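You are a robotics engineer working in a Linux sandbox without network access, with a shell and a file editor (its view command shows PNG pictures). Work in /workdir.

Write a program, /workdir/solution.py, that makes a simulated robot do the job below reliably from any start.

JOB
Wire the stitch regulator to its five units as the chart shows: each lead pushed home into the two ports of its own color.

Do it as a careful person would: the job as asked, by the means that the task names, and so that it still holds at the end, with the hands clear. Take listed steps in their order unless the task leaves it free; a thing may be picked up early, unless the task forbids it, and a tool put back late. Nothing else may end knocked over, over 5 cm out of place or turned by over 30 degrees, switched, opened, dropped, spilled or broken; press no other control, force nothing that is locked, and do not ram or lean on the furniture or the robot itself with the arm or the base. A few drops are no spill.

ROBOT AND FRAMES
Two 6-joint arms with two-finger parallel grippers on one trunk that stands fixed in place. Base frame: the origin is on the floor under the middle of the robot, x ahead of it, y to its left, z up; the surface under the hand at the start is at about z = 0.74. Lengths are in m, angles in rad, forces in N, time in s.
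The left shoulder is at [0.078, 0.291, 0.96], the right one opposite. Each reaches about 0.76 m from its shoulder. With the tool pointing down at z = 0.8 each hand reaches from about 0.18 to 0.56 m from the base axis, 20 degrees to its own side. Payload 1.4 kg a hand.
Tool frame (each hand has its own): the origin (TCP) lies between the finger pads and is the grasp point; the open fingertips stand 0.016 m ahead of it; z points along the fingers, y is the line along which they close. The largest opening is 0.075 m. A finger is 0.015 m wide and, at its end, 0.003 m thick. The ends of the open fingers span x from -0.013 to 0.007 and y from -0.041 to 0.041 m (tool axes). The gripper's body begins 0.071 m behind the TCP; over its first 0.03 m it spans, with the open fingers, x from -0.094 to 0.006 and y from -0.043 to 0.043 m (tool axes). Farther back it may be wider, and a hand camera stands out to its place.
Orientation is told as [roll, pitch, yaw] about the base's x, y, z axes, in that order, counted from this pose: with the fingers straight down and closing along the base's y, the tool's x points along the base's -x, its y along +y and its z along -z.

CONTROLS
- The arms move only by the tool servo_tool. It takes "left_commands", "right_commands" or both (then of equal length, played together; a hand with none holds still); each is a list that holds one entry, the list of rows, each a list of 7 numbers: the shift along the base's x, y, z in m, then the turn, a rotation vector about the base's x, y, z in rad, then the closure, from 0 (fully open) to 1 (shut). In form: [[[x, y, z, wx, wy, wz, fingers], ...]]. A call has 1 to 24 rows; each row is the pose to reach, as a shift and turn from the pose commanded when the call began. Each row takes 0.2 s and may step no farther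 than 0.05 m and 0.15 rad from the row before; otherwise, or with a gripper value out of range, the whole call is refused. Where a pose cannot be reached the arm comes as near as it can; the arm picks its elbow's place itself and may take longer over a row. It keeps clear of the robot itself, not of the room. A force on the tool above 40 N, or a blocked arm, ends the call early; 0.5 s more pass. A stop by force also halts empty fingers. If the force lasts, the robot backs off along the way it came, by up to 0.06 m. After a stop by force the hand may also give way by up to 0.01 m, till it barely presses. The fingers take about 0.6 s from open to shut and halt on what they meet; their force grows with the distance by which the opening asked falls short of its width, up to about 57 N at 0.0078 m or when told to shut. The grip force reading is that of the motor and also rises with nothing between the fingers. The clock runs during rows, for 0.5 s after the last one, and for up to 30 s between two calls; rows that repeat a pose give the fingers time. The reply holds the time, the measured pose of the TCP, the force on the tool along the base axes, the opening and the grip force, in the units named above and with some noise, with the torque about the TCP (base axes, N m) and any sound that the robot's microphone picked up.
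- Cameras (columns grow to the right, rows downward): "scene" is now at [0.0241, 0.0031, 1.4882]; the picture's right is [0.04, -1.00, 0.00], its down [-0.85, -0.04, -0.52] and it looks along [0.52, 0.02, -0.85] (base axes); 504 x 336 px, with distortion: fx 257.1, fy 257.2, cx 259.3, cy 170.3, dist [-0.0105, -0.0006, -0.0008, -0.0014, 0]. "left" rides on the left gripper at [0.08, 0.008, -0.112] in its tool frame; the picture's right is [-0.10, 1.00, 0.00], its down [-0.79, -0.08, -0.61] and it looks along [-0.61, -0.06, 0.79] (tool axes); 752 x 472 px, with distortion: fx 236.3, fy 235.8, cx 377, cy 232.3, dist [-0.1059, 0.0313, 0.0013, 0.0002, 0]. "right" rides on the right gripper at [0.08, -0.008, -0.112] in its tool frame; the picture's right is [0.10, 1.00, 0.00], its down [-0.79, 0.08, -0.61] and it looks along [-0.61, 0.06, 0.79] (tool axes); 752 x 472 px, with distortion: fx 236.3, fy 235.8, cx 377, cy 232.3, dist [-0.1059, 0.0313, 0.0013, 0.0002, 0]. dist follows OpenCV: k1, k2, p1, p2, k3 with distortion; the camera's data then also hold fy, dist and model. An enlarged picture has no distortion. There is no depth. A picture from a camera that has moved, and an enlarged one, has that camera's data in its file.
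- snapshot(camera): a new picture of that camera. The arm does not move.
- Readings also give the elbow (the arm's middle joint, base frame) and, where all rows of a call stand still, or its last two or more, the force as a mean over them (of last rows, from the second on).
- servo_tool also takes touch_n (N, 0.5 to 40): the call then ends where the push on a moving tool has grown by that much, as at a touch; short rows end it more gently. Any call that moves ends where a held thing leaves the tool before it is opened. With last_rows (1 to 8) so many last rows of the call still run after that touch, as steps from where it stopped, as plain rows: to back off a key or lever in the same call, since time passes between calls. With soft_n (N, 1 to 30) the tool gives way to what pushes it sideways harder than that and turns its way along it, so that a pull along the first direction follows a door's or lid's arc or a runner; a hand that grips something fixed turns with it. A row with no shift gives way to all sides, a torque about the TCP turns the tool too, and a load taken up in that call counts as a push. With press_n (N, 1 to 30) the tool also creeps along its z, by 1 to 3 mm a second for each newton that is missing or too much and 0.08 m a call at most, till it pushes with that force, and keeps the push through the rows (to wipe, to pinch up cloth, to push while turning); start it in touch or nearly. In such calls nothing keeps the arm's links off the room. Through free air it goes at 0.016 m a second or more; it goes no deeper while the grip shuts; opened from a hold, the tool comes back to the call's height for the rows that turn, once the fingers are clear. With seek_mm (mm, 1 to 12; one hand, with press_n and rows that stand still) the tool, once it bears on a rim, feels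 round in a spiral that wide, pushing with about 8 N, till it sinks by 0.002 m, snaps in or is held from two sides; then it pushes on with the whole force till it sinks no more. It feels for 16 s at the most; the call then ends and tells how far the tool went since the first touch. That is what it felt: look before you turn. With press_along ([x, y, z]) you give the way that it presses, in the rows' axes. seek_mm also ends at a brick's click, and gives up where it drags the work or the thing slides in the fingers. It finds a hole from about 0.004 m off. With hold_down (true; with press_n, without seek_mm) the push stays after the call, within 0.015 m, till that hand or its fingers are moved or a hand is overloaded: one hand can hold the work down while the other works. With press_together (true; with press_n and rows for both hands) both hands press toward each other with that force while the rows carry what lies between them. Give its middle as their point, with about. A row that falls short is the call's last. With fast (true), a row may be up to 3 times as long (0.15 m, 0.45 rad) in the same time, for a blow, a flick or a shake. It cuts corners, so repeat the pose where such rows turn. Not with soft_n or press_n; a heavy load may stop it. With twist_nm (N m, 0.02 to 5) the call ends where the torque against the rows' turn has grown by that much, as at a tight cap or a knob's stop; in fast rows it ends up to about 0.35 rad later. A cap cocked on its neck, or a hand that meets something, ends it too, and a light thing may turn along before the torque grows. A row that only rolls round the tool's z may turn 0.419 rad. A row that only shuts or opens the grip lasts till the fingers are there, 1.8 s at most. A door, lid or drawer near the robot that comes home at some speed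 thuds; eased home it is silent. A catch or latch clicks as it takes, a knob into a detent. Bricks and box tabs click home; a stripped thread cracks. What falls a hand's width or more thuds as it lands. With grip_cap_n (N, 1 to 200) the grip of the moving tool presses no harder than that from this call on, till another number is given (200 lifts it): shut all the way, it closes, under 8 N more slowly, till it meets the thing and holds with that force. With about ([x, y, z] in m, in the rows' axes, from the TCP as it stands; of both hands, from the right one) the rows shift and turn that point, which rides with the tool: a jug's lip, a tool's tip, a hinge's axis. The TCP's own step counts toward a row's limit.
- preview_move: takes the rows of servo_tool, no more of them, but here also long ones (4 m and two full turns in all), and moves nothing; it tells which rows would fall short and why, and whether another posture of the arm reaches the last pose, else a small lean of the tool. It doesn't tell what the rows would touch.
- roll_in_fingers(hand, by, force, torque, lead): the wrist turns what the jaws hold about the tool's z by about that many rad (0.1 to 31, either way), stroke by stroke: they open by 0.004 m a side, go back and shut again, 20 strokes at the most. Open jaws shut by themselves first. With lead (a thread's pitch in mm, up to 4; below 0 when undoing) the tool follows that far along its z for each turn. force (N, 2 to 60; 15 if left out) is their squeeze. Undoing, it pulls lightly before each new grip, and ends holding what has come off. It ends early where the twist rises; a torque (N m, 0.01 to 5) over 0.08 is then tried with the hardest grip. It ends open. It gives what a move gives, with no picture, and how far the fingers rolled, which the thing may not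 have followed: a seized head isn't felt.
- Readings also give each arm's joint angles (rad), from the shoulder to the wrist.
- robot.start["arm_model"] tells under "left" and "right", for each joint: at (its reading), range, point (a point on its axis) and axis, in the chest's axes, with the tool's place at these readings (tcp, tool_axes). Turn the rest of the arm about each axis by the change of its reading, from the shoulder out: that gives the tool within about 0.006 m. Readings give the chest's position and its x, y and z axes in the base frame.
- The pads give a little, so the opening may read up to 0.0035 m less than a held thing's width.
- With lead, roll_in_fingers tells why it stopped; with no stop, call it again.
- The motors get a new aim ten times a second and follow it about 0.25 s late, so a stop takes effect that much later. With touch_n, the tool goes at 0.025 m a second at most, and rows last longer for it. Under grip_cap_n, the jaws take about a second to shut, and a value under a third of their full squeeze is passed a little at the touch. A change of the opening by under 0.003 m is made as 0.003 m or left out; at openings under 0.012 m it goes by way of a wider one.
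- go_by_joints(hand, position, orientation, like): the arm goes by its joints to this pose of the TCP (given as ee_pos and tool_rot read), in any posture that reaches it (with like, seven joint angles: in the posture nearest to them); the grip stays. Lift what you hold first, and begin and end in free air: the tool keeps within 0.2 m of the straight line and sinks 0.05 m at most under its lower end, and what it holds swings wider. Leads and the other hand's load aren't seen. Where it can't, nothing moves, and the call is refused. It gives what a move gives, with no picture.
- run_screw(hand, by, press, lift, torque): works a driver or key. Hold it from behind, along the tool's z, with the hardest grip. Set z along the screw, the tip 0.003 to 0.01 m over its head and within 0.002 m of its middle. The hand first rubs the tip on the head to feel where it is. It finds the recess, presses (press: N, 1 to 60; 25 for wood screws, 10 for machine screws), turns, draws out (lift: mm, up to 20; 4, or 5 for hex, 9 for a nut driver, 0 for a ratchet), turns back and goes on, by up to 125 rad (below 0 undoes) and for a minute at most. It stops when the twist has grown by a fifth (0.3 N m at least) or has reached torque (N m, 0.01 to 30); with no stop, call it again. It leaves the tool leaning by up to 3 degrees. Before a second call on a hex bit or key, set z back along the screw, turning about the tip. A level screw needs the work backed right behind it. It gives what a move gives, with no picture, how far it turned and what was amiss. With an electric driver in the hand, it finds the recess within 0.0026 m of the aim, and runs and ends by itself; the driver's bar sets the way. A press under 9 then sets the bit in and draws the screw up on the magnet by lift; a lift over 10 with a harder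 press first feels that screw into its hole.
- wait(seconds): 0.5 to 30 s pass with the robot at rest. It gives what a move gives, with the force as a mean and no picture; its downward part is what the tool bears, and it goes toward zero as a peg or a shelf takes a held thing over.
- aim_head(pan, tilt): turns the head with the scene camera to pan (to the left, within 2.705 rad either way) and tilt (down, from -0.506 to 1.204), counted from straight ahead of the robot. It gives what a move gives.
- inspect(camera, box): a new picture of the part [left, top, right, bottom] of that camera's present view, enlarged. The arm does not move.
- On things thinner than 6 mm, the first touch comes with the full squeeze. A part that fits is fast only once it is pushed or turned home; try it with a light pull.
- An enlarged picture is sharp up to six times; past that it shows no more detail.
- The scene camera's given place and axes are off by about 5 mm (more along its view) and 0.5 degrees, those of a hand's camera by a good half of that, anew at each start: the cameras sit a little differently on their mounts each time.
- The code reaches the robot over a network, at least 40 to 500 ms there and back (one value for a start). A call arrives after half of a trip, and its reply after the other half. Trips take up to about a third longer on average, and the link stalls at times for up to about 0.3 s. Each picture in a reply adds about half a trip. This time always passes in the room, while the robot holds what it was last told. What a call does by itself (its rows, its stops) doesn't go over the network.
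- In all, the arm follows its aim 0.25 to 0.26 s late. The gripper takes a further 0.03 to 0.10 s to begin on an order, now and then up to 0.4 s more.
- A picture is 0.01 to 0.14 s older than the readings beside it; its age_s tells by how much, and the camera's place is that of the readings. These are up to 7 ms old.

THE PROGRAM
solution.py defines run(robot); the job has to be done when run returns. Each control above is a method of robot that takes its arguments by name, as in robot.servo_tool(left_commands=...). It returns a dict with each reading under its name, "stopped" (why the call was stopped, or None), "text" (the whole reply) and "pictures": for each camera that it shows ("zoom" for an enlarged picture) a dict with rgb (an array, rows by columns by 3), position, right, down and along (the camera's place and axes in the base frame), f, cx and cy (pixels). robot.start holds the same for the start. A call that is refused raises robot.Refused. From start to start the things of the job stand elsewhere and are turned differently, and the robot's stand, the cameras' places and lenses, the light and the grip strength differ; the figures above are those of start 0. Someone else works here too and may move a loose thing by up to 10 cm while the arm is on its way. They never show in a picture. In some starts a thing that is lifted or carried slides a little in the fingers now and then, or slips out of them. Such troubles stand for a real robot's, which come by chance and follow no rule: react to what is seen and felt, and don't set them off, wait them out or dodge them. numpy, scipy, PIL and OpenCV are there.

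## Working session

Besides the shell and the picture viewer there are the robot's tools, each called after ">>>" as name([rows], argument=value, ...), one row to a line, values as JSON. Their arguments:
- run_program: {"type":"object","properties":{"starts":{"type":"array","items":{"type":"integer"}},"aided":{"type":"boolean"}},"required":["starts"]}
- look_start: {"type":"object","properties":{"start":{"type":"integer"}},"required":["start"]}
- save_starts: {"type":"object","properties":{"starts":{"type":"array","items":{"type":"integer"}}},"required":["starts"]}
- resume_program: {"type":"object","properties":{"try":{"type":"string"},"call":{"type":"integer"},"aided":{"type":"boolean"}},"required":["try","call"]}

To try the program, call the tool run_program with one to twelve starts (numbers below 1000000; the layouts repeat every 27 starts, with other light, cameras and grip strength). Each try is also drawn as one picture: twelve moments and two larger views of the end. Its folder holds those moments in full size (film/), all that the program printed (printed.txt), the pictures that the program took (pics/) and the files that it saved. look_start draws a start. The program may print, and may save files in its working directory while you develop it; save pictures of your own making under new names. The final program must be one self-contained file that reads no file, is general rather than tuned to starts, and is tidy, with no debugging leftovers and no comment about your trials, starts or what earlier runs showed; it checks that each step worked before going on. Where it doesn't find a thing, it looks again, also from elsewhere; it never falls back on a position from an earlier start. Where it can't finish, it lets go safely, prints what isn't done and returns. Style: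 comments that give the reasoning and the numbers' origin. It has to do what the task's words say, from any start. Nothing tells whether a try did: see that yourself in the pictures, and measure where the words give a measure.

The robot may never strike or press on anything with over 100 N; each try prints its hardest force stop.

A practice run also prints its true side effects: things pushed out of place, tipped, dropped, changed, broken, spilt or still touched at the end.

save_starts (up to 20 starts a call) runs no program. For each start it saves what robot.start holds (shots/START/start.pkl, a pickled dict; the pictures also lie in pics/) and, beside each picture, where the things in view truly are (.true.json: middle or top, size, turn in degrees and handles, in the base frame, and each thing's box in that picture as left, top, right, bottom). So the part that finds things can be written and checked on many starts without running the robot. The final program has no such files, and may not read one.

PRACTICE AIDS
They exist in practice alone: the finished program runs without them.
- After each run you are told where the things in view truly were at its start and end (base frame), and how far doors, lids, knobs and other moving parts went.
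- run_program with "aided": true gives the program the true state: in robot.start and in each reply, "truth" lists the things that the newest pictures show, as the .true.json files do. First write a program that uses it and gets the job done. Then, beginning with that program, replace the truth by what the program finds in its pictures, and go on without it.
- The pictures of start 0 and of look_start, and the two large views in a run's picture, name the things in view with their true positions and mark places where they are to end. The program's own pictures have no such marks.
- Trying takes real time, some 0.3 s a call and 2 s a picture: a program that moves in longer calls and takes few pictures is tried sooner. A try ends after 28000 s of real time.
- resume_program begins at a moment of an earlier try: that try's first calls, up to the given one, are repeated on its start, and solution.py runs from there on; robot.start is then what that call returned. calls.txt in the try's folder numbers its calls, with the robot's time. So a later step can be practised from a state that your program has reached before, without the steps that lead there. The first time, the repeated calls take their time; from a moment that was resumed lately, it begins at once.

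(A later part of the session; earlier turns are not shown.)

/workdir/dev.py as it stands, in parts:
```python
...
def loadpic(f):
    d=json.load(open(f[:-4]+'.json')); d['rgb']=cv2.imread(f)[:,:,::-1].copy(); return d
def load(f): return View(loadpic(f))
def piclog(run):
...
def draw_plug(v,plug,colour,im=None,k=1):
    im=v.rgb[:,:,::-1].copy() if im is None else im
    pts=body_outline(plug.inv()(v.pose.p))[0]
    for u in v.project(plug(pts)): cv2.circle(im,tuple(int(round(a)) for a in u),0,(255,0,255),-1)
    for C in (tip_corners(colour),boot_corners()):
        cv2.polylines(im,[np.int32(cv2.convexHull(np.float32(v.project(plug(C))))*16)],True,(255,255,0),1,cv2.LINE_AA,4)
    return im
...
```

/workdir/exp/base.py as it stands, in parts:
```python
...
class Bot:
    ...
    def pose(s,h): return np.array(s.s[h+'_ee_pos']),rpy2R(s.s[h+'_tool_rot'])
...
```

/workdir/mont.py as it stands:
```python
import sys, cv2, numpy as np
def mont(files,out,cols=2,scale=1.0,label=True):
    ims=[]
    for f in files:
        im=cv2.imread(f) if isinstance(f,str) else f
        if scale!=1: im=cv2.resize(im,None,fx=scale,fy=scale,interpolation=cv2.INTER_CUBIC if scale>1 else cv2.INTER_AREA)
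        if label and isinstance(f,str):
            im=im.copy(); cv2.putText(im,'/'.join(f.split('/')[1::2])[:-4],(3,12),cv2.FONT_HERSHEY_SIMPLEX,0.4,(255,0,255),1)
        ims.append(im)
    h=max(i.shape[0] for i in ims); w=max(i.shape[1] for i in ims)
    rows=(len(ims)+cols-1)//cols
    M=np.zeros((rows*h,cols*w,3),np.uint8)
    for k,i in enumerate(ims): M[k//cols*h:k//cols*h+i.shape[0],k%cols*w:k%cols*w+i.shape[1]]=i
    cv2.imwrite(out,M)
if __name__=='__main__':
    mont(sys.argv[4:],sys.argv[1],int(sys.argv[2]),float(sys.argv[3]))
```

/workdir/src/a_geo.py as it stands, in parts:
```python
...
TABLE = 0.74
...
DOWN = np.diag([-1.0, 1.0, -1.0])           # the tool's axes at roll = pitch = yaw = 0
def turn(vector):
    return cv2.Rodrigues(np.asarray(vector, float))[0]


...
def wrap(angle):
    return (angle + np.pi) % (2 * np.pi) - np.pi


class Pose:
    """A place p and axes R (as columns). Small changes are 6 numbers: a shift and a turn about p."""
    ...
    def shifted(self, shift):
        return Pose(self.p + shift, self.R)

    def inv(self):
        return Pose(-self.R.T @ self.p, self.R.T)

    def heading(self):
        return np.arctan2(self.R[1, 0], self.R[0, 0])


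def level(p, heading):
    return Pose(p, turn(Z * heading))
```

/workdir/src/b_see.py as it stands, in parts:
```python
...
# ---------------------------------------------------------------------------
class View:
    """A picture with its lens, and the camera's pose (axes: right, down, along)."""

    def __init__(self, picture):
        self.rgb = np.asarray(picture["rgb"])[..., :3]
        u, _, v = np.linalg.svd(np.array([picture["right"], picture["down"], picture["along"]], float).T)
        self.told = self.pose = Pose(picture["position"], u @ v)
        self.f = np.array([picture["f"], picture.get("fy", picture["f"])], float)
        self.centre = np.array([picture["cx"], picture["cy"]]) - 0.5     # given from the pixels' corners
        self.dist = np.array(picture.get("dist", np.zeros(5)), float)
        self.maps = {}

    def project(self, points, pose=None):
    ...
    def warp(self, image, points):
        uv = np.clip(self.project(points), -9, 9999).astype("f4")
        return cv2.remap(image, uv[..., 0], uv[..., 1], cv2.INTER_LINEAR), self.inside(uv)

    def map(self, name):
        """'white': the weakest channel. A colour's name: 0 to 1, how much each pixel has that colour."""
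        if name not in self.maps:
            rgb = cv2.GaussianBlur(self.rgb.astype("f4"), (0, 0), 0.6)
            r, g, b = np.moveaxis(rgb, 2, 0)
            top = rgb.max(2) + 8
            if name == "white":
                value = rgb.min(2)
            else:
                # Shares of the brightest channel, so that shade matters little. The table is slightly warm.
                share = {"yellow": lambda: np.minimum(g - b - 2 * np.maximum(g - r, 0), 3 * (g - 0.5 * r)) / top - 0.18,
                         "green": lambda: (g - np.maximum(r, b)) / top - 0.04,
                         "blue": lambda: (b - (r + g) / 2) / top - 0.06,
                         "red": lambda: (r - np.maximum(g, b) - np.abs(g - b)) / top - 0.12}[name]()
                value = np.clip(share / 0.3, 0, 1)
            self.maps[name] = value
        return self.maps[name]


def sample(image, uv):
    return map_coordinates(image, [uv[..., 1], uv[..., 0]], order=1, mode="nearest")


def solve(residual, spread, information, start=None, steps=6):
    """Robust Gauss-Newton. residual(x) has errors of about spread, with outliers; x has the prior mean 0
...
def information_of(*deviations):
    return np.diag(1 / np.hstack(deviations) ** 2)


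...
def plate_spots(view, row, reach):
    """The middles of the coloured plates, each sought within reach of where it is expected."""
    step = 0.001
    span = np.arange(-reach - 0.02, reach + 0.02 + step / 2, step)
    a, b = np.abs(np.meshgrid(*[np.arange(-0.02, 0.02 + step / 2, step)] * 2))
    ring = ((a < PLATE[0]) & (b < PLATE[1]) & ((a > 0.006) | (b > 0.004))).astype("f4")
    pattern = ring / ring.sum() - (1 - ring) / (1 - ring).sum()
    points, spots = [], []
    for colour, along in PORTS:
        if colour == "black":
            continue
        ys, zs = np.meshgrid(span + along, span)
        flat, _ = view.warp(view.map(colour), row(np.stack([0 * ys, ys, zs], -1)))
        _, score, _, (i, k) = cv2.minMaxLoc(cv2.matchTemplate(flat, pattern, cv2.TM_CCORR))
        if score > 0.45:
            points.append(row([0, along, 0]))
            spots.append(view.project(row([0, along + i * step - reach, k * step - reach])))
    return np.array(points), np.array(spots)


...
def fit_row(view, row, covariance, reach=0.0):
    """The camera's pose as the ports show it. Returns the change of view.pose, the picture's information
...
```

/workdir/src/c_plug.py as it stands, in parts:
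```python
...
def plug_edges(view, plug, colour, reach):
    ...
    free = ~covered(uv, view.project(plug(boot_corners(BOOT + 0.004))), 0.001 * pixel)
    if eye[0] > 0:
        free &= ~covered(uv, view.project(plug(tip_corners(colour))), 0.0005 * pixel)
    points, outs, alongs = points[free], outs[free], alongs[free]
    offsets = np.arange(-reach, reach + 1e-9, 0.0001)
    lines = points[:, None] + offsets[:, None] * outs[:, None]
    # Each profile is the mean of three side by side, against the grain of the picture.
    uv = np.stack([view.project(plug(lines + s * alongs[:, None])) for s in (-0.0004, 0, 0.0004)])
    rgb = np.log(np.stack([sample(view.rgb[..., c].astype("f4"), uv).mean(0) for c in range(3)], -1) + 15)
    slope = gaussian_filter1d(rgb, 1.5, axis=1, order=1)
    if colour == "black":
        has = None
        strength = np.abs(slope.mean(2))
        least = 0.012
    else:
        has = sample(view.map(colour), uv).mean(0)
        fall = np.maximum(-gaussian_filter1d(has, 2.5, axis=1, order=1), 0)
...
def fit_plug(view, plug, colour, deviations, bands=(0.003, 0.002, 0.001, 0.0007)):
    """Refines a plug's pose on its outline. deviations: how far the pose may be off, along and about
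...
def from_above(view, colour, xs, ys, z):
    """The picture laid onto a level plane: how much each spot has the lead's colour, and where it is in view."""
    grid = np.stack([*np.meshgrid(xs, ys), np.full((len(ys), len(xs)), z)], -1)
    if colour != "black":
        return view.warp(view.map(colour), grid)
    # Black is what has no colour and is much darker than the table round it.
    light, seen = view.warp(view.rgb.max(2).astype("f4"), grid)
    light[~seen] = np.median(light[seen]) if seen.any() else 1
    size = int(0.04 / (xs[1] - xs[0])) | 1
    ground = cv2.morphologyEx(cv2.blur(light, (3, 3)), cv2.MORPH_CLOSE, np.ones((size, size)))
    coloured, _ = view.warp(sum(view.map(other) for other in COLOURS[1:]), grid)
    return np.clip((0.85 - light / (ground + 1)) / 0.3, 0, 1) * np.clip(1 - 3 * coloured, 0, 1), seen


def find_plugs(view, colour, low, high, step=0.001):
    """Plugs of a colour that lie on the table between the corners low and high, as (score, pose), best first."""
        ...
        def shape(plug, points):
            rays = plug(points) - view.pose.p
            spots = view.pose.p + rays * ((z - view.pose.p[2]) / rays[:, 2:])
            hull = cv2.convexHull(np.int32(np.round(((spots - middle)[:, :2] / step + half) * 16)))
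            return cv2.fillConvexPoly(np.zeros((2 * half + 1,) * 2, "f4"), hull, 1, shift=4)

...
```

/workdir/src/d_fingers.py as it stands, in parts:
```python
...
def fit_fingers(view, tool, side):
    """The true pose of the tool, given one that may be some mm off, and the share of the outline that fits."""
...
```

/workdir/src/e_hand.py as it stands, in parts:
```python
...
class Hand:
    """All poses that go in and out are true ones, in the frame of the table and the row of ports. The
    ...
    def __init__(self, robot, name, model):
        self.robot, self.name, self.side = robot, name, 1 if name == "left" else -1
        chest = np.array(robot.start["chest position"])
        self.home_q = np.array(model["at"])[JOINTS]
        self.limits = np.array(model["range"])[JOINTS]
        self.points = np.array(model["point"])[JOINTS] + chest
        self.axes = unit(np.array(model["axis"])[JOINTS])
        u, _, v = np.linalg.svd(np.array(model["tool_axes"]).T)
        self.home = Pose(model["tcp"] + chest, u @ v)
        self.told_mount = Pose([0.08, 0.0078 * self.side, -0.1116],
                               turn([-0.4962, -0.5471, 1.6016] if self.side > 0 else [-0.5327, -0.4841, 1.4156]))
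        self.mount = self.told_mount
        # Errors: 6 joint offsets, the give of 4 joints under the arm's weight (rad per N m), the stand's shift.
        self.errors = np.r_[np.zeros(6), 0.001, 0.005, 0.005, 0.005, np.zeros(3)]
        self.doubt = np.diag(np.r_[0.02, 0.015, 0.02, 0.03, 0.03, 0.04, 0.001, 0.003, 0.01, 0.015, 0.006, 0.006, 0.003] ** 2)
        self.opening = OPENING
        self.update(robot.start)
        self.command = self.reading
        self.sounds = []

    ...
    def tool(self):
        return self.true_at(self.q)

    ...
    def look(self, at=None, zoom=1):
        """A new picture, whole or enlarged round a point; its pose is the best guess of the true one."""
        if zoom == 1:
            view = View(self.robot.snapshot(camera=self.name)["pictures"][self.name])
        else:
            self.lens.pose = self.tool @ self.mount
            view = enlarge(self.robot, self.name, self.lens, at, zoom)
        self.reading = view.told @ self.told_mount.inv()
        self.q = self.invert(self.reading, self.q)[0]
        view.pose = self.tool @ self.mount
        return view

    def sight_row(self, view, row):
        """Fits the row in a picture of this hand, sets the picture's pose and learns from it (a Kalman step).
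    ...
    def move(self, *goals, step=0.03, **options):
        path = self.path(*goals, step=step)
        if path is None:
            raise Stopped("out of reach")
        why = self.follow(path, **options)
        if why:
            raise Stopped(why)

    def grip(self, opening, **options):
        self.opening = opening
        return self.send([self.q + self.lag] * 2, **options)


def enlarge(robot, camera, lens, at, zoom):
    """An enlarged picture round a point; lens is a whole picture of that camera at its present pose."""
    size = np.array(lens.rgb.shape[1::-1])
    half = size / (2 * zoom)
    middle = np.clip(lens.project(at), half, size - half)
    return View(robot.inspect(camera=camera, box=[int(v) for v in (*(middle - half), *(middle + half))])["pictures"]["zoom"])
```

View /workdir/pics/m.png

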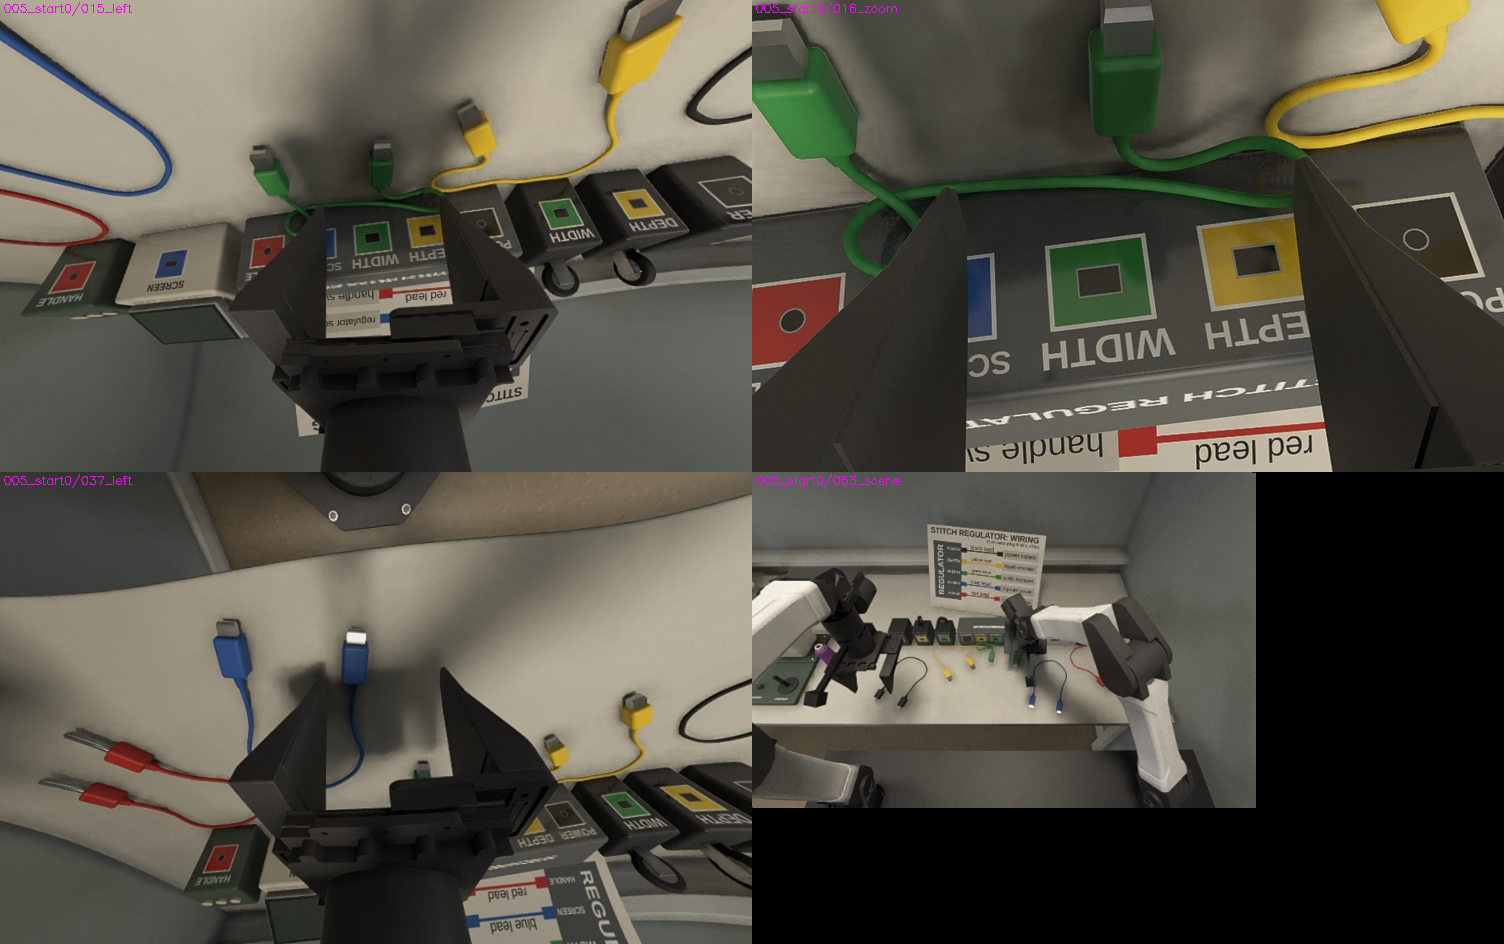

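View /workdir/runs/005_start0/film.png

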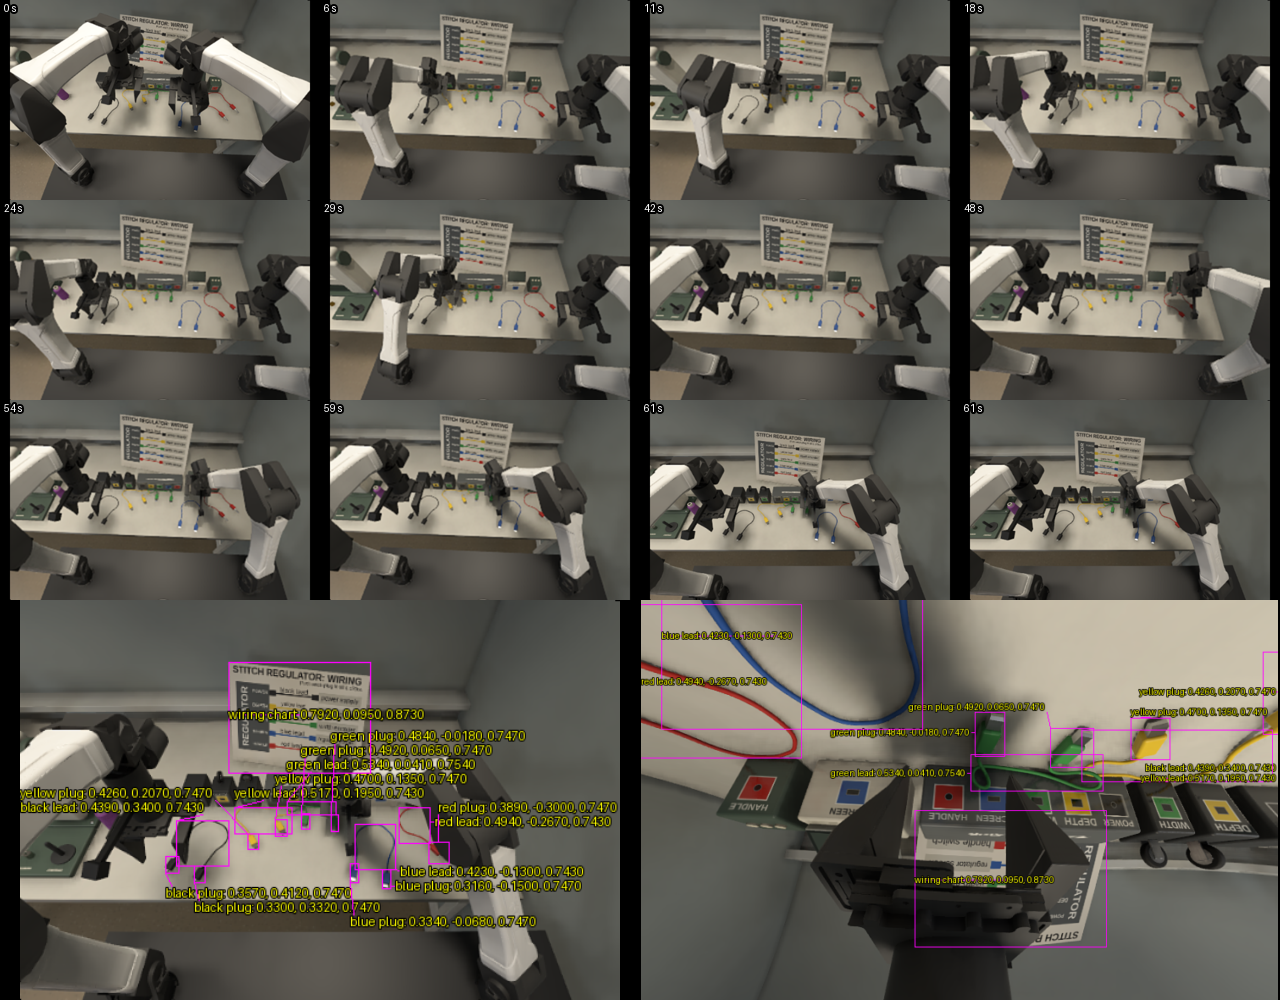

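```bash
cd /workdir && cat > src/f_room.py <<'EOF'

# ---------------------------------------------------------------------------
# The head's camera: where the row stands, and where the plugs lie
# ---------------------------------------------------------------------------
def search_row(view):
    """The row's rough pose: the level one, facing the robot, that puts most colour onto its plates."""
    xs, ys, headings = np.meshgrid(np.arange(0.42, 0.68, 0.004), np.arange(-0.3, 0.3, 0.004), np.radians(np.arange(-12, 13, 1.5)))
    score = 0
    for colour, along in PORTS:
        if colour != "black":
            image = cv2.GaussianBlur(view.map(colour), (0, 0), 1.5)
            spots = np.stack([xs - along * np.sin(headings), ys + along * np.cos(headings), 0 * xs + PORT_Z], -1)
            score = score + np.minimum(sample(image, view.project(spots)), 0.7)
    best = np.unravel_index(score.argmax(), score.shape)
    return level([xs[best], ys[best], PORT_Z], headings[best]) if score[best] > 3.0 else None


class Head:
    """The scene camera. Its own small error of pose (self.error) is learnt together with the row's pose."""
    DOUBT = np.diag(np.r_[[0.005] * 3, [0.009] * 3] ** 2)       # 5 mm and half a degree, as the robot is specified

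    def __init__(self, robot):
        self.robot, self.error = robot, np.zeros(6)

    def look(self, at=None, zoom=1):
        if zoom == 1:
            view = self.lens = View(self.robot.snapshot(camera="scene")["pictures"]["scene"])
        else:
            view = enlarge(self.robot, "scene", self.lens, at, zoom)
        view.pose = view.told + self.error
        return view

    def find_row(self):
        self.error = np.zeros(6)
        row = search_row(self.look())
        if row is None:
            return None
        # Nine unknowns: the camera's error, and the row's x, y and heading. To a picture, a moved row
        # is the same as a camera moved the other way.
        state, information = np.zeros(9), block_diag(np.linalg.inv(self.DOUBT), information_of(0.02, 0.02, 0.05))
        J = np.c_[np.eye(6), -np.eye(6)[:, :2], -np.r_[np.cross(Z, self.lens.told.p - row.p), Z]]
        seen = 0
        for along in (0.0, 0.17, -0.16):
            view = self.look(row([0, along, 0]), 5)
            view.pose = view.told + J @ state
            fit = fit_row(view, row, J @ np.linalg.inv(information) @ J.T + 0.01 * self.DOUBT, 0.015)
            if fit:
                # The edge points' errors are not independent, so the picture is given a tenth of its weight.
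                weight = 0.1 * J.T @ fit[1]
                information = information + weight @ J
                state = state + np.linalg.solve(information, weight @ fit[0])
                seen += 1
        self.error = state[:6]
        self.lens.pose = self.lens.told + self.error
        return level(row.p + np.r_[state[6:8], 0], row.heading() + state[8]) if seen >= 2 else None
EOF
cat > an9.py <<'EOF'
from dev import *
import time
for s in range(1,7):
    v=load(f'runs/004_start{s}/pics/003_scene.png'); t0=time.time()
    r=search_row(v); print(s,r.p,np.degrees(r.heading()),time.time()-t0)
    for f in ('004','005'):
        z=load(f'runs/004_start{s}/pics/{f}_zoom.png')
        J = np.c_[np.eye(6), -np.eye(6)[:, :2], -np.r_[np.cross(Z, z.told.p - r.p), Z]]
        C=J@block_diag(Head.DOUBT,np.diag([.02,.02,.05])**2)@J.T
        fit=fit_row(z,r,C,0.015); print('  ',fit and (fit[0],fit[2]))
EOF
python3 an9.py
```

```text
1 [0.492 0.096 0.778] 0.0 0.19265174865722656
   (array([ 0.0005, -0.0034,  0.0005, -0.0013, -0.0017,  0.0063]), array([ 3, 13, 14,  4, 11, 14, 14, 14, 10,  0]))
   (array([ 0.0017, -0.0041,  0.0004,  0.0001, -0.0007,  0.0059]), array([ 0,  0,  0,  0,  6, 14, 14, 14, 14, 16]))
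2 [0.5   0.048 0.778] 0.0 0.1922597885131836
   (array([ 0.004 , -0.0012,  0.0002,  0.0004, -0.0014,  0.004 ]), array([ 2, 10, 10,  0,  7,  7,  8,  8,  0,  0]))
   (array([ 0.0029,  0.0002,  0.0003,  0.0003, -0.0006,  0.0013]), array([ 0,  0,  0,  0,  6, 10, 10, 10,  8, 10]))Traceback (most recent call last):
  File "/workdir/an9.py", line 5, in <module>
    r=search_row(v); print(s,r.p,np.degrees(r.heading()),time.time()-t0)
                             ^^^
AttributeError: 'NoneType' object has no attribute 'p'
```

```bash
cd /workdir && cat > an9.py <<'EOF'
from dev import *
import time
src=open('src/f_room.py').read().replace("if score[best] > 3.0 else None",", score[best]"); exec(src)
for s in range(1,7):
    v=load(f'runs/004_start{s}/pics/003_scene.png'); t0=time.time()
    r,sc=search_row(v); print(s,r.p,np.degrees(r.heading()),sc)
    print('  table',np.median(v.warp(v.rgb,np.stack([*np.meshgrid(np.arange(.25,.45,.01),np.arange(-.3,.3,.01)),np.full((60,20),.74)],-1))[0].reshape(-1,3),0))
    z=load(f'runs/004_start{s}/pics/004_zoom.png')
    J = np.c_[np.eye(6), -np.eye(6)[:, :2], -np.r_[np.cross(Z, z.told.p - r.p), Z]]
    C=J@block_diag(Head.DOUBT,np.diag([.02,.02,.05])**2)@J.T
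    fit=fit_row(z,r,C,0.015); print('  ',fit and (fit[0],fit[2]))
    if fit:
        z.pose=z.pose+fit[0]
        print('  ',[(c,[int(sample(z.rgb[...,k].astype('f4'),z.project(r([[0,a+0.01,0]])))[0]) for k in range(3)]) for c,a in PORTS[3:8]])
        print('  ',[(c,[int(sample(v.rgb[...,k].astype('f4'),v.project(r([[0,a+0.01,0]]),z.pose@z.told.inv()@v.told))[0]) for k in range(3)]) for c,a in PORTS[3:8]])
EOF
python3 an9.py
```

```text
1 [0.492 0.096 0.778] 0.0 4.175165
  table [166. 158. 140.]
   (array([ 0.0005, -0.0034,  0.0005, -0.0013, -0.0017,  0.0063]), array([ 3, 13, 14,  4, 11, 14, 14, 14, 10,  0]))
   [('black', [42, 38, 25]), ('yellow', [142, 114, 44]), ('green', [56, 87, 50]), ('blue', [47, 60, 87]), ('red', [114, 43, 35])]
   [('black', [51, 45, 34]), ('yellow', [137, 116, 63]), ('green', [61, 83, 51]), ('blue', [53, 62, 80]), ('red', [105, 48, 41])]
2 [0.5   0.048 0.778] 0.0 3.931009
  table [164.  153.  136.5]
   (array([ 0.004 , -0.0012,  0.0002,  0.0004, -0.0014,  0.004 ]), array([ 2, 10, 10,  0,  7,  7,  8,  8,  0,  0]))
   [('black', [41, 37, 30]), ('yellow', [125, 96, 39]), ('green', [46, 66, 36]), ('blue', [39, 46, 64]), ('red', [90, 41, 36])]
   [('black', [60, 57, 47]), ('yellow', [138, 116, 71]), ('green', [70, 81, 60]), ('blue', [54, 61, 73]), ('red', [92, 56, 50])]
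3 [ 0.492 -0.056  0.778] 0.0 2.993181
  table [182. 168. 149.]
   (array([ 0.0041, -0.0029,  0.0002,  0.0018, -0.0009, -0.0011]), array([ 0,  9, 10,  0,  6,  9, 12,  0,  0,  0]))
   [('black', [46, 39, 27]), ('yellow', [133, 105, 44]), ('green', [53, 83, 48]), ('blue', [44, 58, 81]), ('red', [44, 45, 41])]
   [('black', [55, 48, 38]), ('yellow', [127, 109, 66]), ('green', [64, 78, 55]), ('blue', [60, 65, 76]), ('red', [99, 53, 47])]
4 [0.56  0.048 0.778] 0.0 4.7902703
  table [189. 177. 155.]
   (array([ 0.0107, -0.0015, -0.0088,  0.0031,  0.0043, -0.0026]), array([ 9, 19, 21,  8, 16, 24, 20, 29,  0,  0]))
   [('black', [47, 42, 33]), ('yellow', [153, 119, 40]), ('green', [43, 79, 35]), ('blue', [49, 61, 86]), ('red', [103, 23, 24])]
   [('black', [52, 47, 34]), ('yellow', [153, 124, 60]), ('green', [64, 90, 48]), ('blue', [54, 64, 81]), ('red', [110, 42, 36])]
5 [0.492 0.044 0.778] 0.0 4.4820666
  table [172. 160. 143.]
   (array([-0.0001, -0.006 ,  0.0009,  0.0006, -0.0017,  0.007 ]), array([ 4, 14, 11,  4, 10, 12, 12, 12,  0,  0]))
   [('black', [48, 44, 37]), ('yellow', [143, 114, 45]), ('green', [51, 82, 45]), ('blue', [42, 53, 78]), ('red', [103, 40, 33])]
   [('black', [42, 37, 29]), ('yellow', [147, 122, 73]), ('green', [64, 86, 54]), ('blue', [49, 57, 73]), ('red', [100, 46, 38])]
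6 [0.504 0.104 0.778] 0.0 3.5188868
  table [219. 207. 191.]
   (array([ 0.0092,  0.0061,  0.0002,  0.0008, -0.0015, -0.0093]), array([1, 2, 4, 2, 3, 5, 6, 6, 5, 0]))
   [('black', [98, 94, 88]), ('yellow', [93, 80, 57]), ('green', [85, 90, 73]), ('blue', [99, 99, 100]), ('red', [95, 73, 66])]
   [('black', [90, 84, 78]), ('yellow', [133, 117, 84]), ('green', [93, 103, 83]), ('blue', [84, 87, 98]), ('red', [103, 67, 64])]
```

```bash
cd /workdir && python3 mont.py pics/m.png 3 1 runs/004_start6/pics/003_scene.png runs/004_start6/pics/004_zoom.png runs/004_start6/pics/005_zoom.png runs/004_start4/pics/003_scene.png runs/004_start4/pics/004_zoom.png runs/004_start4/pics/005_zoom.png
```

```text
(no output)
```

View /workdir/pics/m.png

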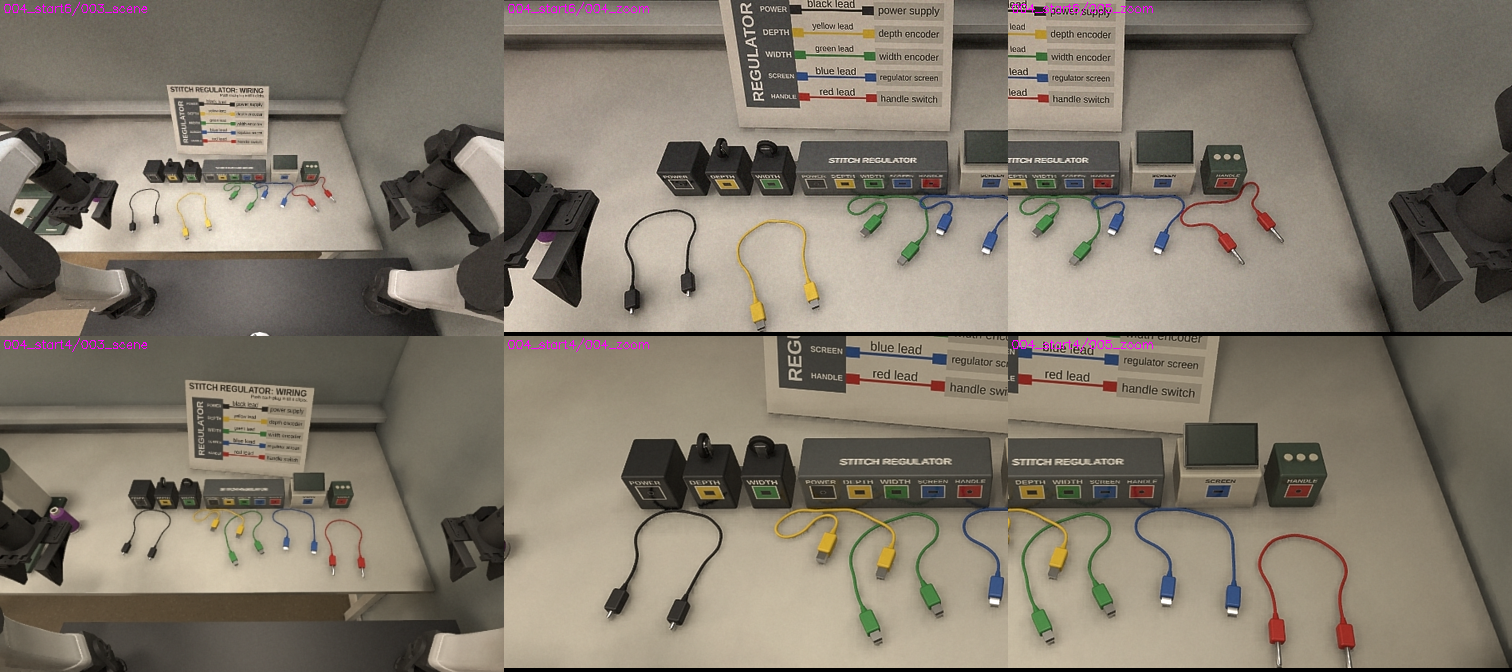

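```bash
cd /workdir && python3 - <<'EOF'
import re
s=open('src/b_see.py').read()
a=s.index('    def __init__(self, picture):'); b=s.index('        u, _, v = np.linalg.svd')
s=s[:a]+'''    def __init__(self, picture, balance=None):
        rgb = np.asarray(picture["rgb"], "f4")[..., :3]
        if balance is None:
            # The light parts of a whole picture are mostly table, which is taken as grey.
            light = rgb.min(2)
            table = np.median(rgb[light >= np.percentile(light, 75)], axis=0) + 1
            balance = table.mean() / table
        self.rgb, self.balance = rgb * balance, balance
'''+s[b:]
a=s.index('            rgb = cv2.GaussianBlur(self.rgb.astype'); b=s.index('            self.maps[name] = value')
s=s[:a]+'''            rgb = cv2.GaussianBlur(self.rgb, (0, 0), 0.6)
            if name == "white":
                value = rgb.min(2)
            else:
                # Saturation and hue, so that shade matters little; the 25 keeps the grain of dark parts out.
                strength = (rgb.max(2) - rgb.min(2)) / (rgb.max(2) + 25)
                hue, width = HUES[name]
                off = np.abs((cv2.cvtColor(rgb, cv2.COLOR_RGB2HSV)[..., 0] - hue + 180) % 360 - 180)
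                value = np.clip((strength - 0.1) / 0.25, 0, 1) * np.clip((width - off) / 10, 0, 1)
'''+s[b:]
s=s.replace('''class View:
''','''HUES = {"yellow": (52, 26), "green": (128, 42), "blue": (218, 38), "red": (356, 28)}   # degrees: middle, half width


class View:
''')
s=s.replace('''def sample(image, uv):''','''class Camera:
    def __init__(self, robot, name):
        self.robot, self.name, self.lens = robot, name, None

    def whole(self):
        picture = self.robot.snapshot(camera=self.name)["pictures"][self.name]
        self.lens = View(picture, self.lens and self.lens.balance)
        return self.lens

    def enlarged(self, pose, at, zoom):
        """An enlarged picture round a point, for a camera that now has this pose."""
        size = np.array(self.lens.rgb.shape[1::-1])
        half = size / (2 * zoom)
        middle = np.clip(self.lens.project(at, pose), half, size - half)
        box = [int(v) for v in (*(middle - half), *(middle + half))]
        return View(self.robot.inspect(camera=self.name, box=box)["pictures"]["zoom"], self.lens.balance)


def sample(image, uv):''')
s=s.replace('''        flat, _ = view.warp(view.map(colour), row(np.stack([0 * ys, ys, zs], -1)))
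''','''        flat, _ = view.warp(view.map(colour), row(np.stack([0 * ys, ys, zs], -1)))
''')
open('src/b_see.py','w').write(s)
s=open('src/c_plug.py').read()
s=s.replace('.astype("f4"), uv)',', uv)').replace('view.rgb.max(2).astype("f4")','view.rgb.max(2)')
open('src/c_plug.py','w').write(s)
s=open('src/d_fingers.py').read()
s=s.replace('view.rgb.max(2).astype("f4")','view.rgb.max(2)')
open('src/d_fingers.py','w').write(s)
s=open('src/e_hand.py').read()
s=s[:s.index('def enlarge(')].rstrip()+'\n'
a=s.index('        if zoom == 1:'); b=s.index('        self.reading = view.told @')
s=s[:a]+'        view = self.camera.whole() if zoom == 1 else self.camera.enlarged(self.tool @ self.mount, at, zoom)\n'+s[b:]
s=s.replace('        self.mount = self.told_mount\n','        self.mount, self.camera = self.told_mount, Camera(robot, name)\n')
open('src/e_hand.py','w').write(s)
s=open('src/f_room.py').read()
s=s[:s.index('class Head:')]+'''class Head:
    """The scene camera. Its own small error of pose is learnt together with the row's pose."""

    def __init__(self, robot):
        self.camera, self.error = Camera(robot, "scene"), np.zeros(6)

    def look(self, at=None, zoom=1):
        view = self.camera.whole() if zoom == 1 else self.camera.enlarged(self.camera.lens.told + self.error, at, zoom)
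        view.pose = view.told + self.error
        return view

    def find_row(self):
        row = search_row(self.look())
        if row is None:
            return None
        views = [self.look(row([0, along, 0]), 4) for along in (0.13, -0.14)]
        sights = [(view, *plate_spots(view, row, 0.015)) for view in views]
        if min(len(points) for _, points, _ in sights) < 3:
            return None

        def moved(x):
            return level(row.p + np.r_[x[6:8], 0], row.heading() + x[8])

        def misses(x):
            return np.concatenate([(view.project(moved(x)(row.inv()(points)), view.told + x[:6]) - spots).ravel()
                                   for view, points, spots in sights])

        # The camera is specified to about 5 mm and half a degree.
        x, _, error = solve(misses, 1.0, information_of([0.005] * 3, [0.009] * 3, 0.05, 0.05, 0.2), steps=10)
        self.error = x[:6]
        return moved(x) if np.median(np.abs(error)) < 1.5 else None
'''
s=s.replace('> 3.0','> 2.0')
open('src/f_room.py','w').write(s)
s=open('dev.py').read()
s=s.replace('def load(f): return View(loadpic(f))','def load(f,bal=None): return View(loadpic(f),bal)').replace("im=v.rgb[:,:,::-1].copy() if","im=bgr(v) if")+"def bgr(v): return np.ascontiguousarray(np.clip(v.rgb[:,:,::-1],0,255).astype('u1'))\n"
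open('dev.py','w').write(s)
EOF
cat > an9.py <<'EOF'
from dev import *
import time
class Fake:
    def __init__(s,d): s.d=d; s.n=3
    def snapshot(s,camera): return {'pictures':{'scene':loadpic(s.d+'/003_scene.png')}}
    def inspect(s,camera,box): s.n+=1; return {'pictures':{'zoom':loadpic(s.d+f'/00{s.n}_zoom.png')}}
for s in range(1,7):
    h=Head(Fake(f'runs/004_start{s}/pics')); r=h.find_row(); print(s,r and (r.p,np.degrees(r.heading())),h.error)
    v=h.look()
    tr=[t for c in ('scene','left','right') for t in json.load(open(f'shots/{s}/pics/000_{c}.true.json'))['things'] if 'plug' in t['name']]
    for col in COLOURS:
        F=find_plugs(v,col,(0.2,-0.45),(r.p[0]-0.02,0.52),0.00125); out=[]
        for sc,g in F[:4]:
            t=min((t for t in tr if col in t['name']),key=lambda t:np.linalg.norm(g.p-t['centre']))
            out.append(f"{sc:.2f} {((g.p-t['centre'])[:2]*1e3).round()} {np.degrees(wrap(g.heading()-np.radians(t['yaw']+90))):.0f}")
        print('   ',col,' | '.join(out))
EOF
python3 an9.py
```

```text
1 (array([0.4903, 0.0962, 0.778 ]), np.float64(-0.4663867273415648)) [ 0.      0.     -0.0004 -0.0021  0.0005  0.0001]
    black 0.90 [-4. -7.] 4 | 0.88 [-5. -5.] -4 | 0.40 [-181. -820.] 26 | 0.33 [ -23. -168.] -19
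    yellow 0.72 [-3. -3.] -7 | 0.72 [-4. -2.] -7
    green 0.49 [-5. -2.] 0 | 0.49 [-5. -2.] 0
    blue 0.67 [-7. -4.] -1 | 0.64 [-8. -4.] -1
    red 0.80 [ 1. -3.] 1 | 0.74 [-0. -1.] 1
2 (array([0.4925, 0.0477, 0.778 ]), np.float64(0.20140869957139196)) [ 0.0001  0.     -0.0039  0.0011  0.0056 -0.    ]
    black 0.85 [-6. -7.] -4 | 0.84 [-6. -5.] -4
    yellow 0.67 [-2. -2.] -4 | 0.65 [-2. -2.] 3
    green 0.43 [-3. -3.] 0 | 0.40 [-2. -2.] -0
    blue 0.64 [-4. -4.] 2 | 0.63 [-4. -4.] 10
    red 0.74 [ 6. -3.] 1 | 0.70 [ 5. -2.] 1
3 (array([ 0.4844, -0.0533,  0.778 ]), np.float64(-0.1606833003069629)) [ 0.0001 -0.     -0.0032  0.0007  0.0045 -0.    ]
    black 0.87 [-11.  -5.] -1 | 0.86 [-13.  -4.] 0 | 0.59 [ 74. 154.] 44
    yellow 0.66 [-10.  -3.] -1 | 0.64 [-11.  -3.] -1
    green 0.46 [-11.  -2.] -5 | 0.41 [-12.  -3.] 2
    blue 0.63 [-14.  -4.] 3 | 0.62 [-12.  -3.] 3
    red 0.72 [-5.  4.] 0 | 0.70 [-3.  1.] 7
4 (array([0.5475, 0.0492, 0.778 ]), np.float64(0.307831837165007)) [ 0.0001  0.     -0.005   0.0007  0.0081  0.    ]
    black 0.86 [-0. -4.] -4 | 0.86 [-1. -2.] -4
    yellow 0.77 [ 2. -2.] 2 | 0.77 [ 2. -2.] 2
    green 0.54 [ 3. -0.] -3 | 0.53 [ 1. -2.] -3
    blue 0.69 [ 2. -1.] 2 | 0.63 [-1. -0.] 2
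    red 0.80 [12. -3.] 5 | 0.79 [12. -3.] 5
5 (array([0.4906, 0.0444, 0.778 ]), np.float64(-0.4988797796262493)) [ 0.0001 -0.     -0.0017 -0.0032  0.0024  0.    ]
    black 0.90 [-4. -6.] 0 | 0.88 [-3. -7.] 0 | 0.42 [ 41. -25.] 165 | 0.38 [ 54. -79.] -22
    yellow 0.78 [-3. -6.] -2 | 0.72 [-3. -5.] -2
    green 0.50 [-1. -4.] 0 | 0.48 [-4. -5.] 0
    blue 0.66 [-7. -5.] -2 | 0.65 [-8. -4.] -2
    red 0.78 [1. 1.] 2 | 0.77 [0. 1.] 2
6 (array([0.4861, 0.0997, 0.778 ]), np.float64(0.42434906039480486)) [ 0.0002  0.     -0.0079 -0.0028  0.0113 -0.    ]
    black 0.86 [-13.  -4.] 3 | 0.86 [-13.  -2.] -4 | 0.35 [-106. -834.] -12
    yellow 0.72 [-10.  -1.] 0 | 0.68 [-8. -0.] 0
    green 0.51 [-9. -1.] -7 | 0.47 [-10.  -1.] 0
    blue 0.62 [-12.   0.] 2 | 0.59 [-11.  -0.] 2
    red 0.71 [-0.  4.] 2 | 0.69 [-0.  4.] 2
```

```bash
cd /workdir && python3 - <<'EOF'
s=open('src/b_see.py').read()
s=s.replace('''HUES = {"yellow": (52, 26), "green": (128, 42), "blue": (218, 38), "red": (356, 28)}   # degrees: middle, half width''',
'''# Each colour's hue and half width of hue (degrees), and the saturation that it has at least.
HUES = {"yellow": (52, 26, 0.33), "green": (128, 42, 0.24), "blue": (218, 38, 0.3), "red": (356, 28, 0.35)}''')
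s=s.replace('hue, width = HUES[name]','hue, width, full = HUES[name]').replace('np.clip((strength - 0.1) / 0.25, 0, 1)','np.clip(1.5 * strength / full - 0.5, 0, 1)')
open('src/b_see.py','w').write(s)
s=open('src/e_hand.py').read()
s=s.replace("0.015, 0.006, 0.006, 0.003] ** 2)","0.015, 0.010, 0.008, 0.003] ** 2)")
open('src/e_hand.py','w').write(s)
s=open('src/a_geo.py').read()
s+='''

def aim(p, yaw, pitch):
    """A tool pose: turned by yaw about the vertical, with the fingers leaning forward by pitch."""
    return Pose(p, turn(Z * yaw) @ turn(-Y * pitch) @ DOWN)
'''
open('src/a_geo.py','w').write(s)
EOF
cat > exp/lab.py <<'EOF'

import pickle, time
np.set_printoptions(precision=4,suppress=True,linewidth=200)
D=np.radians
class Spy:
    def __init__(s,r): s.r=r; s.start=r.start; s.Refused=r.Refused; s.n=0; s.log=[]; s.truth=r.start.get('truth',[]); s.views=[]
    def __getattr__(s,name):
        def f(**k):
            r=getattr(s.r,name)(**k); s.n+=1
            s.log.append((s.n,name,k,{a:b for a,b in r.items() if a!='pictures'}))
            if r.get('truth'): s.truth=r['truth']
            ex=[l for l in r['text'].split('\n') if l.strip() and not l.startswith(('left_','right_','chest','head','clock','left joints','right joints'))]
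            if name not in('snapshot','inspect') and (r['stopped'] or ex): print('  !',s.n,r['stopped'],ex)
            return r
        return f
def fmt(P): return f"{(P.p*1e3).round(1)} {np.degrees(Rotation.from_matrix(P.R).as_euler('xyz')).round(1)}"
def ftool(P): return fmt(Pose(P.p,P.R@DOWN))
def d6(d): return f"{(d[:3]*1e3).round(1)} {np.degrees(d[3:]).round(1)}"
def run(robot):
    spy=Spy(robot)
    try: main(spy)
    finally: pickle.dump((spy.log,spy.views),open('log.pkl','wb'))
EOF
cat > exp/e3.py <<'EOF'
APEX=FINGERTIP*[1,0,1]
def grasp_pose(plug,back,pitch,along=-0.003,clear=0.003):
    R=aim([0,0,0],plug.heading()+np.pi*back,pitch).R
    apex=plug.p+plug.R[:,0]*along; apex[2]=plug.p[2]-BODY[2]+clear
    return Pose(apex-R@APEX,R)
def see(r,h,row,plug,colour,tag):
    v=h.look(); before=v.pose; fits=h.sight_row(v,row)
    print(r.n,tag,'row',fits,d6(v.pose-before),'left',d6(v.pose-h.tool@h.mount))
    z=h.look(plug.p,3)
    F=find_plugs(z,colour,plug.p[:2]-0.025,plug.p[:2]+0.025,0.0007)
    g,share,cov=fit_plug(z,F[0][1],colour,[0.005,0.005,0.005,0.005,0.005,0.2])
    t=min((t for t in r.truth if colour+' plug' in t['name']),key=lambda t:np.linalg.norm(g.p-t['centre']))
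    print(r.n,'  plug',round(F[0][0],2),fmt(F[0][1]),'->',fmt(g),round(share,2),'sd',(np.sqrt(np.diag(cov))*1e3).round(2),'true',t['centre'],t['yaw']+90)
    return g
def pick(r,h,row,plug,colour,back,pitch):
    h.opening=0.04
    h.move(grasp_pose(plug,back,pitch).shifted(Z*0.07),grasp_pose(plug,back,pitch).shifted(Z*0.035))
    plug=see(r,h,row,plug,colour,'hover')
    h.move(grasp_pose(plug,back,pitch).shifted(Z*0.012)); 
    plug=see(r,h,row,plug,colour,'low')
    goal=grasp_pose(plug,back,pitch); h.move(goal,step=0.006); print(' miss',d6(h.tool-goal),h.force)
    plug=see(r,h,row,plug,colour,'down')
    print(' in hand',fmt(h.tool.inv()@plug))
    h.grip(0.0); print(' width',h.width,h.reply[h.name+'_grasp_force'],h.force,d6(h.tool-goal))
    h.look(plug.p,4)
    return h.tool.inv()@plug
def main(r):
    H={n:Hand(r,n,r.start['arm_model'][n]) for n in('left','right')}
    for h in H.values():
        g=aim([0.24,0.3*h.side,0.98],0,0); h.move(g); print(h.name,d6(h.tool-g),h.lag*1e3)
    r.aim_head(pan=0,tilt=0.95)
    head=Head(r); row=head.find_row(); print('row',fmt(row),head.error)
    v=head.look(); colour='blue'
    plugs=[p for s,p in find_plugs(v,colour,(0.2,-0.45),(row.p[0]-0.02,0.52),0.00125)[:2]]
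    plug=min(plugs,key=lambda p:p.p[1]); print(fmt(plug))
    h=H['right']
    for g in (aim([0.33,-0.2,0.84],0,0),):
        h.move(g); print(h.name,d6(h.tool-g),h.lag*1e3)
        v=h.look(); before=v.pose; fits=h.sight_row(v,row); print('row',fits,d6(v.pose-before),h.errors)
        z=h.look(h.tool.p,3); tool,share=fit_fingers(z,h.tool,h.side); print('fingers',d6(tool-h.tool),share)
        h.mount=tool.inv()@z.pose
        v=h.look(); before=v.pose; fits=h.sight_row(v,row); print('row',fits,d6(v.pose-before),h.errors)
    held=pick(r,h,row,plug,colour,1,D(15))
    z0=h.tool.p[2]
    # turn outward: the tip goes from -x by way of -y
    spot=level([0.38,-0.19,TABLE+BODY[2]],D(-70))
    g=spot@held.inv(); h.move(h.tool.shifted(Z*0.025),g.shifted(Z*0.025)); head.look([0.38,-0.15,0.75],3)
    v=h.look(); before=v.pose; fits=h.sight_row(v,row); print('row',fits,d6(v.pose-before))
    h.move(g,step=0.008); print(' miss',d6(h.tool-g),h.force); h.look(spot.p,3)
    h.grip(0.04); h.move(h.tool.shifted(Z*0.04)); plug=see(r,h,row,spot,colour,'after')
    held=pick(r,h,row,plug,colour,0,D(30))
    port=row@level([0,-0.205,0],0); length=BODY[0]+TIPS[colour][0]
    def goal(gap): return port@level([-length-gap,0,0],0)@held.inv()
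    h.move(h.tool.shifted(Z*0.035),goal(0.06).shifted(Z*0.005),goal(0.02)); head.look([0.45,-0.15,0.75],3)
    for gap in (0.008,0.003,0.003):
        v=h.look(); before=v.pose; fits=h.sight_row(v,row); print(r.n,'row',fits,d6(v.pose-before),'left',d6(v.pose-h.tool@h.mount))
        z=h.look(h.tool.p,3); before=z.pose; fits=h.sight_row(z,row); print(r.n,'row',fits,d6(z.pose-before),'left',d6(z.pose-h.tool@h.mount))
        g,share,cov=fit_plug(z,z.pose@h.mount.inv()@held,colour,[0.002,0.001,0.002,0.02,0.1,0.03])
        print('  held',fmt(h.mount@z.pose.inv()@g),share,(np.sqrt(np.diag(cov))*1e3).round(2),'at port',fmt(port.inv()@g))
        h.move(goal(gap)); print(' miss',d6(h.tool-goal(gap)),h.force)
    h.look(h.tool.p,4)
    pickle.dump({'row':(row.p,row.R),'held':(held.p,held.R),'errors':h.errors,'mount':(h.mount.p,h.mount.R),'cmd':(h.command.p,h.command.R)},open('state.pkl','wb'))
EOF
cat > b.sh <<'EOF'
#!/bin/bash
cd /workdir; cat src/[a-y]_*.py "$@" > solution.py; python3 -m py_compile solution.py
EOF
chmod +x b.sh; ./b.sh exp/lab.py exp/e3.py
```

```text
(no output)
```

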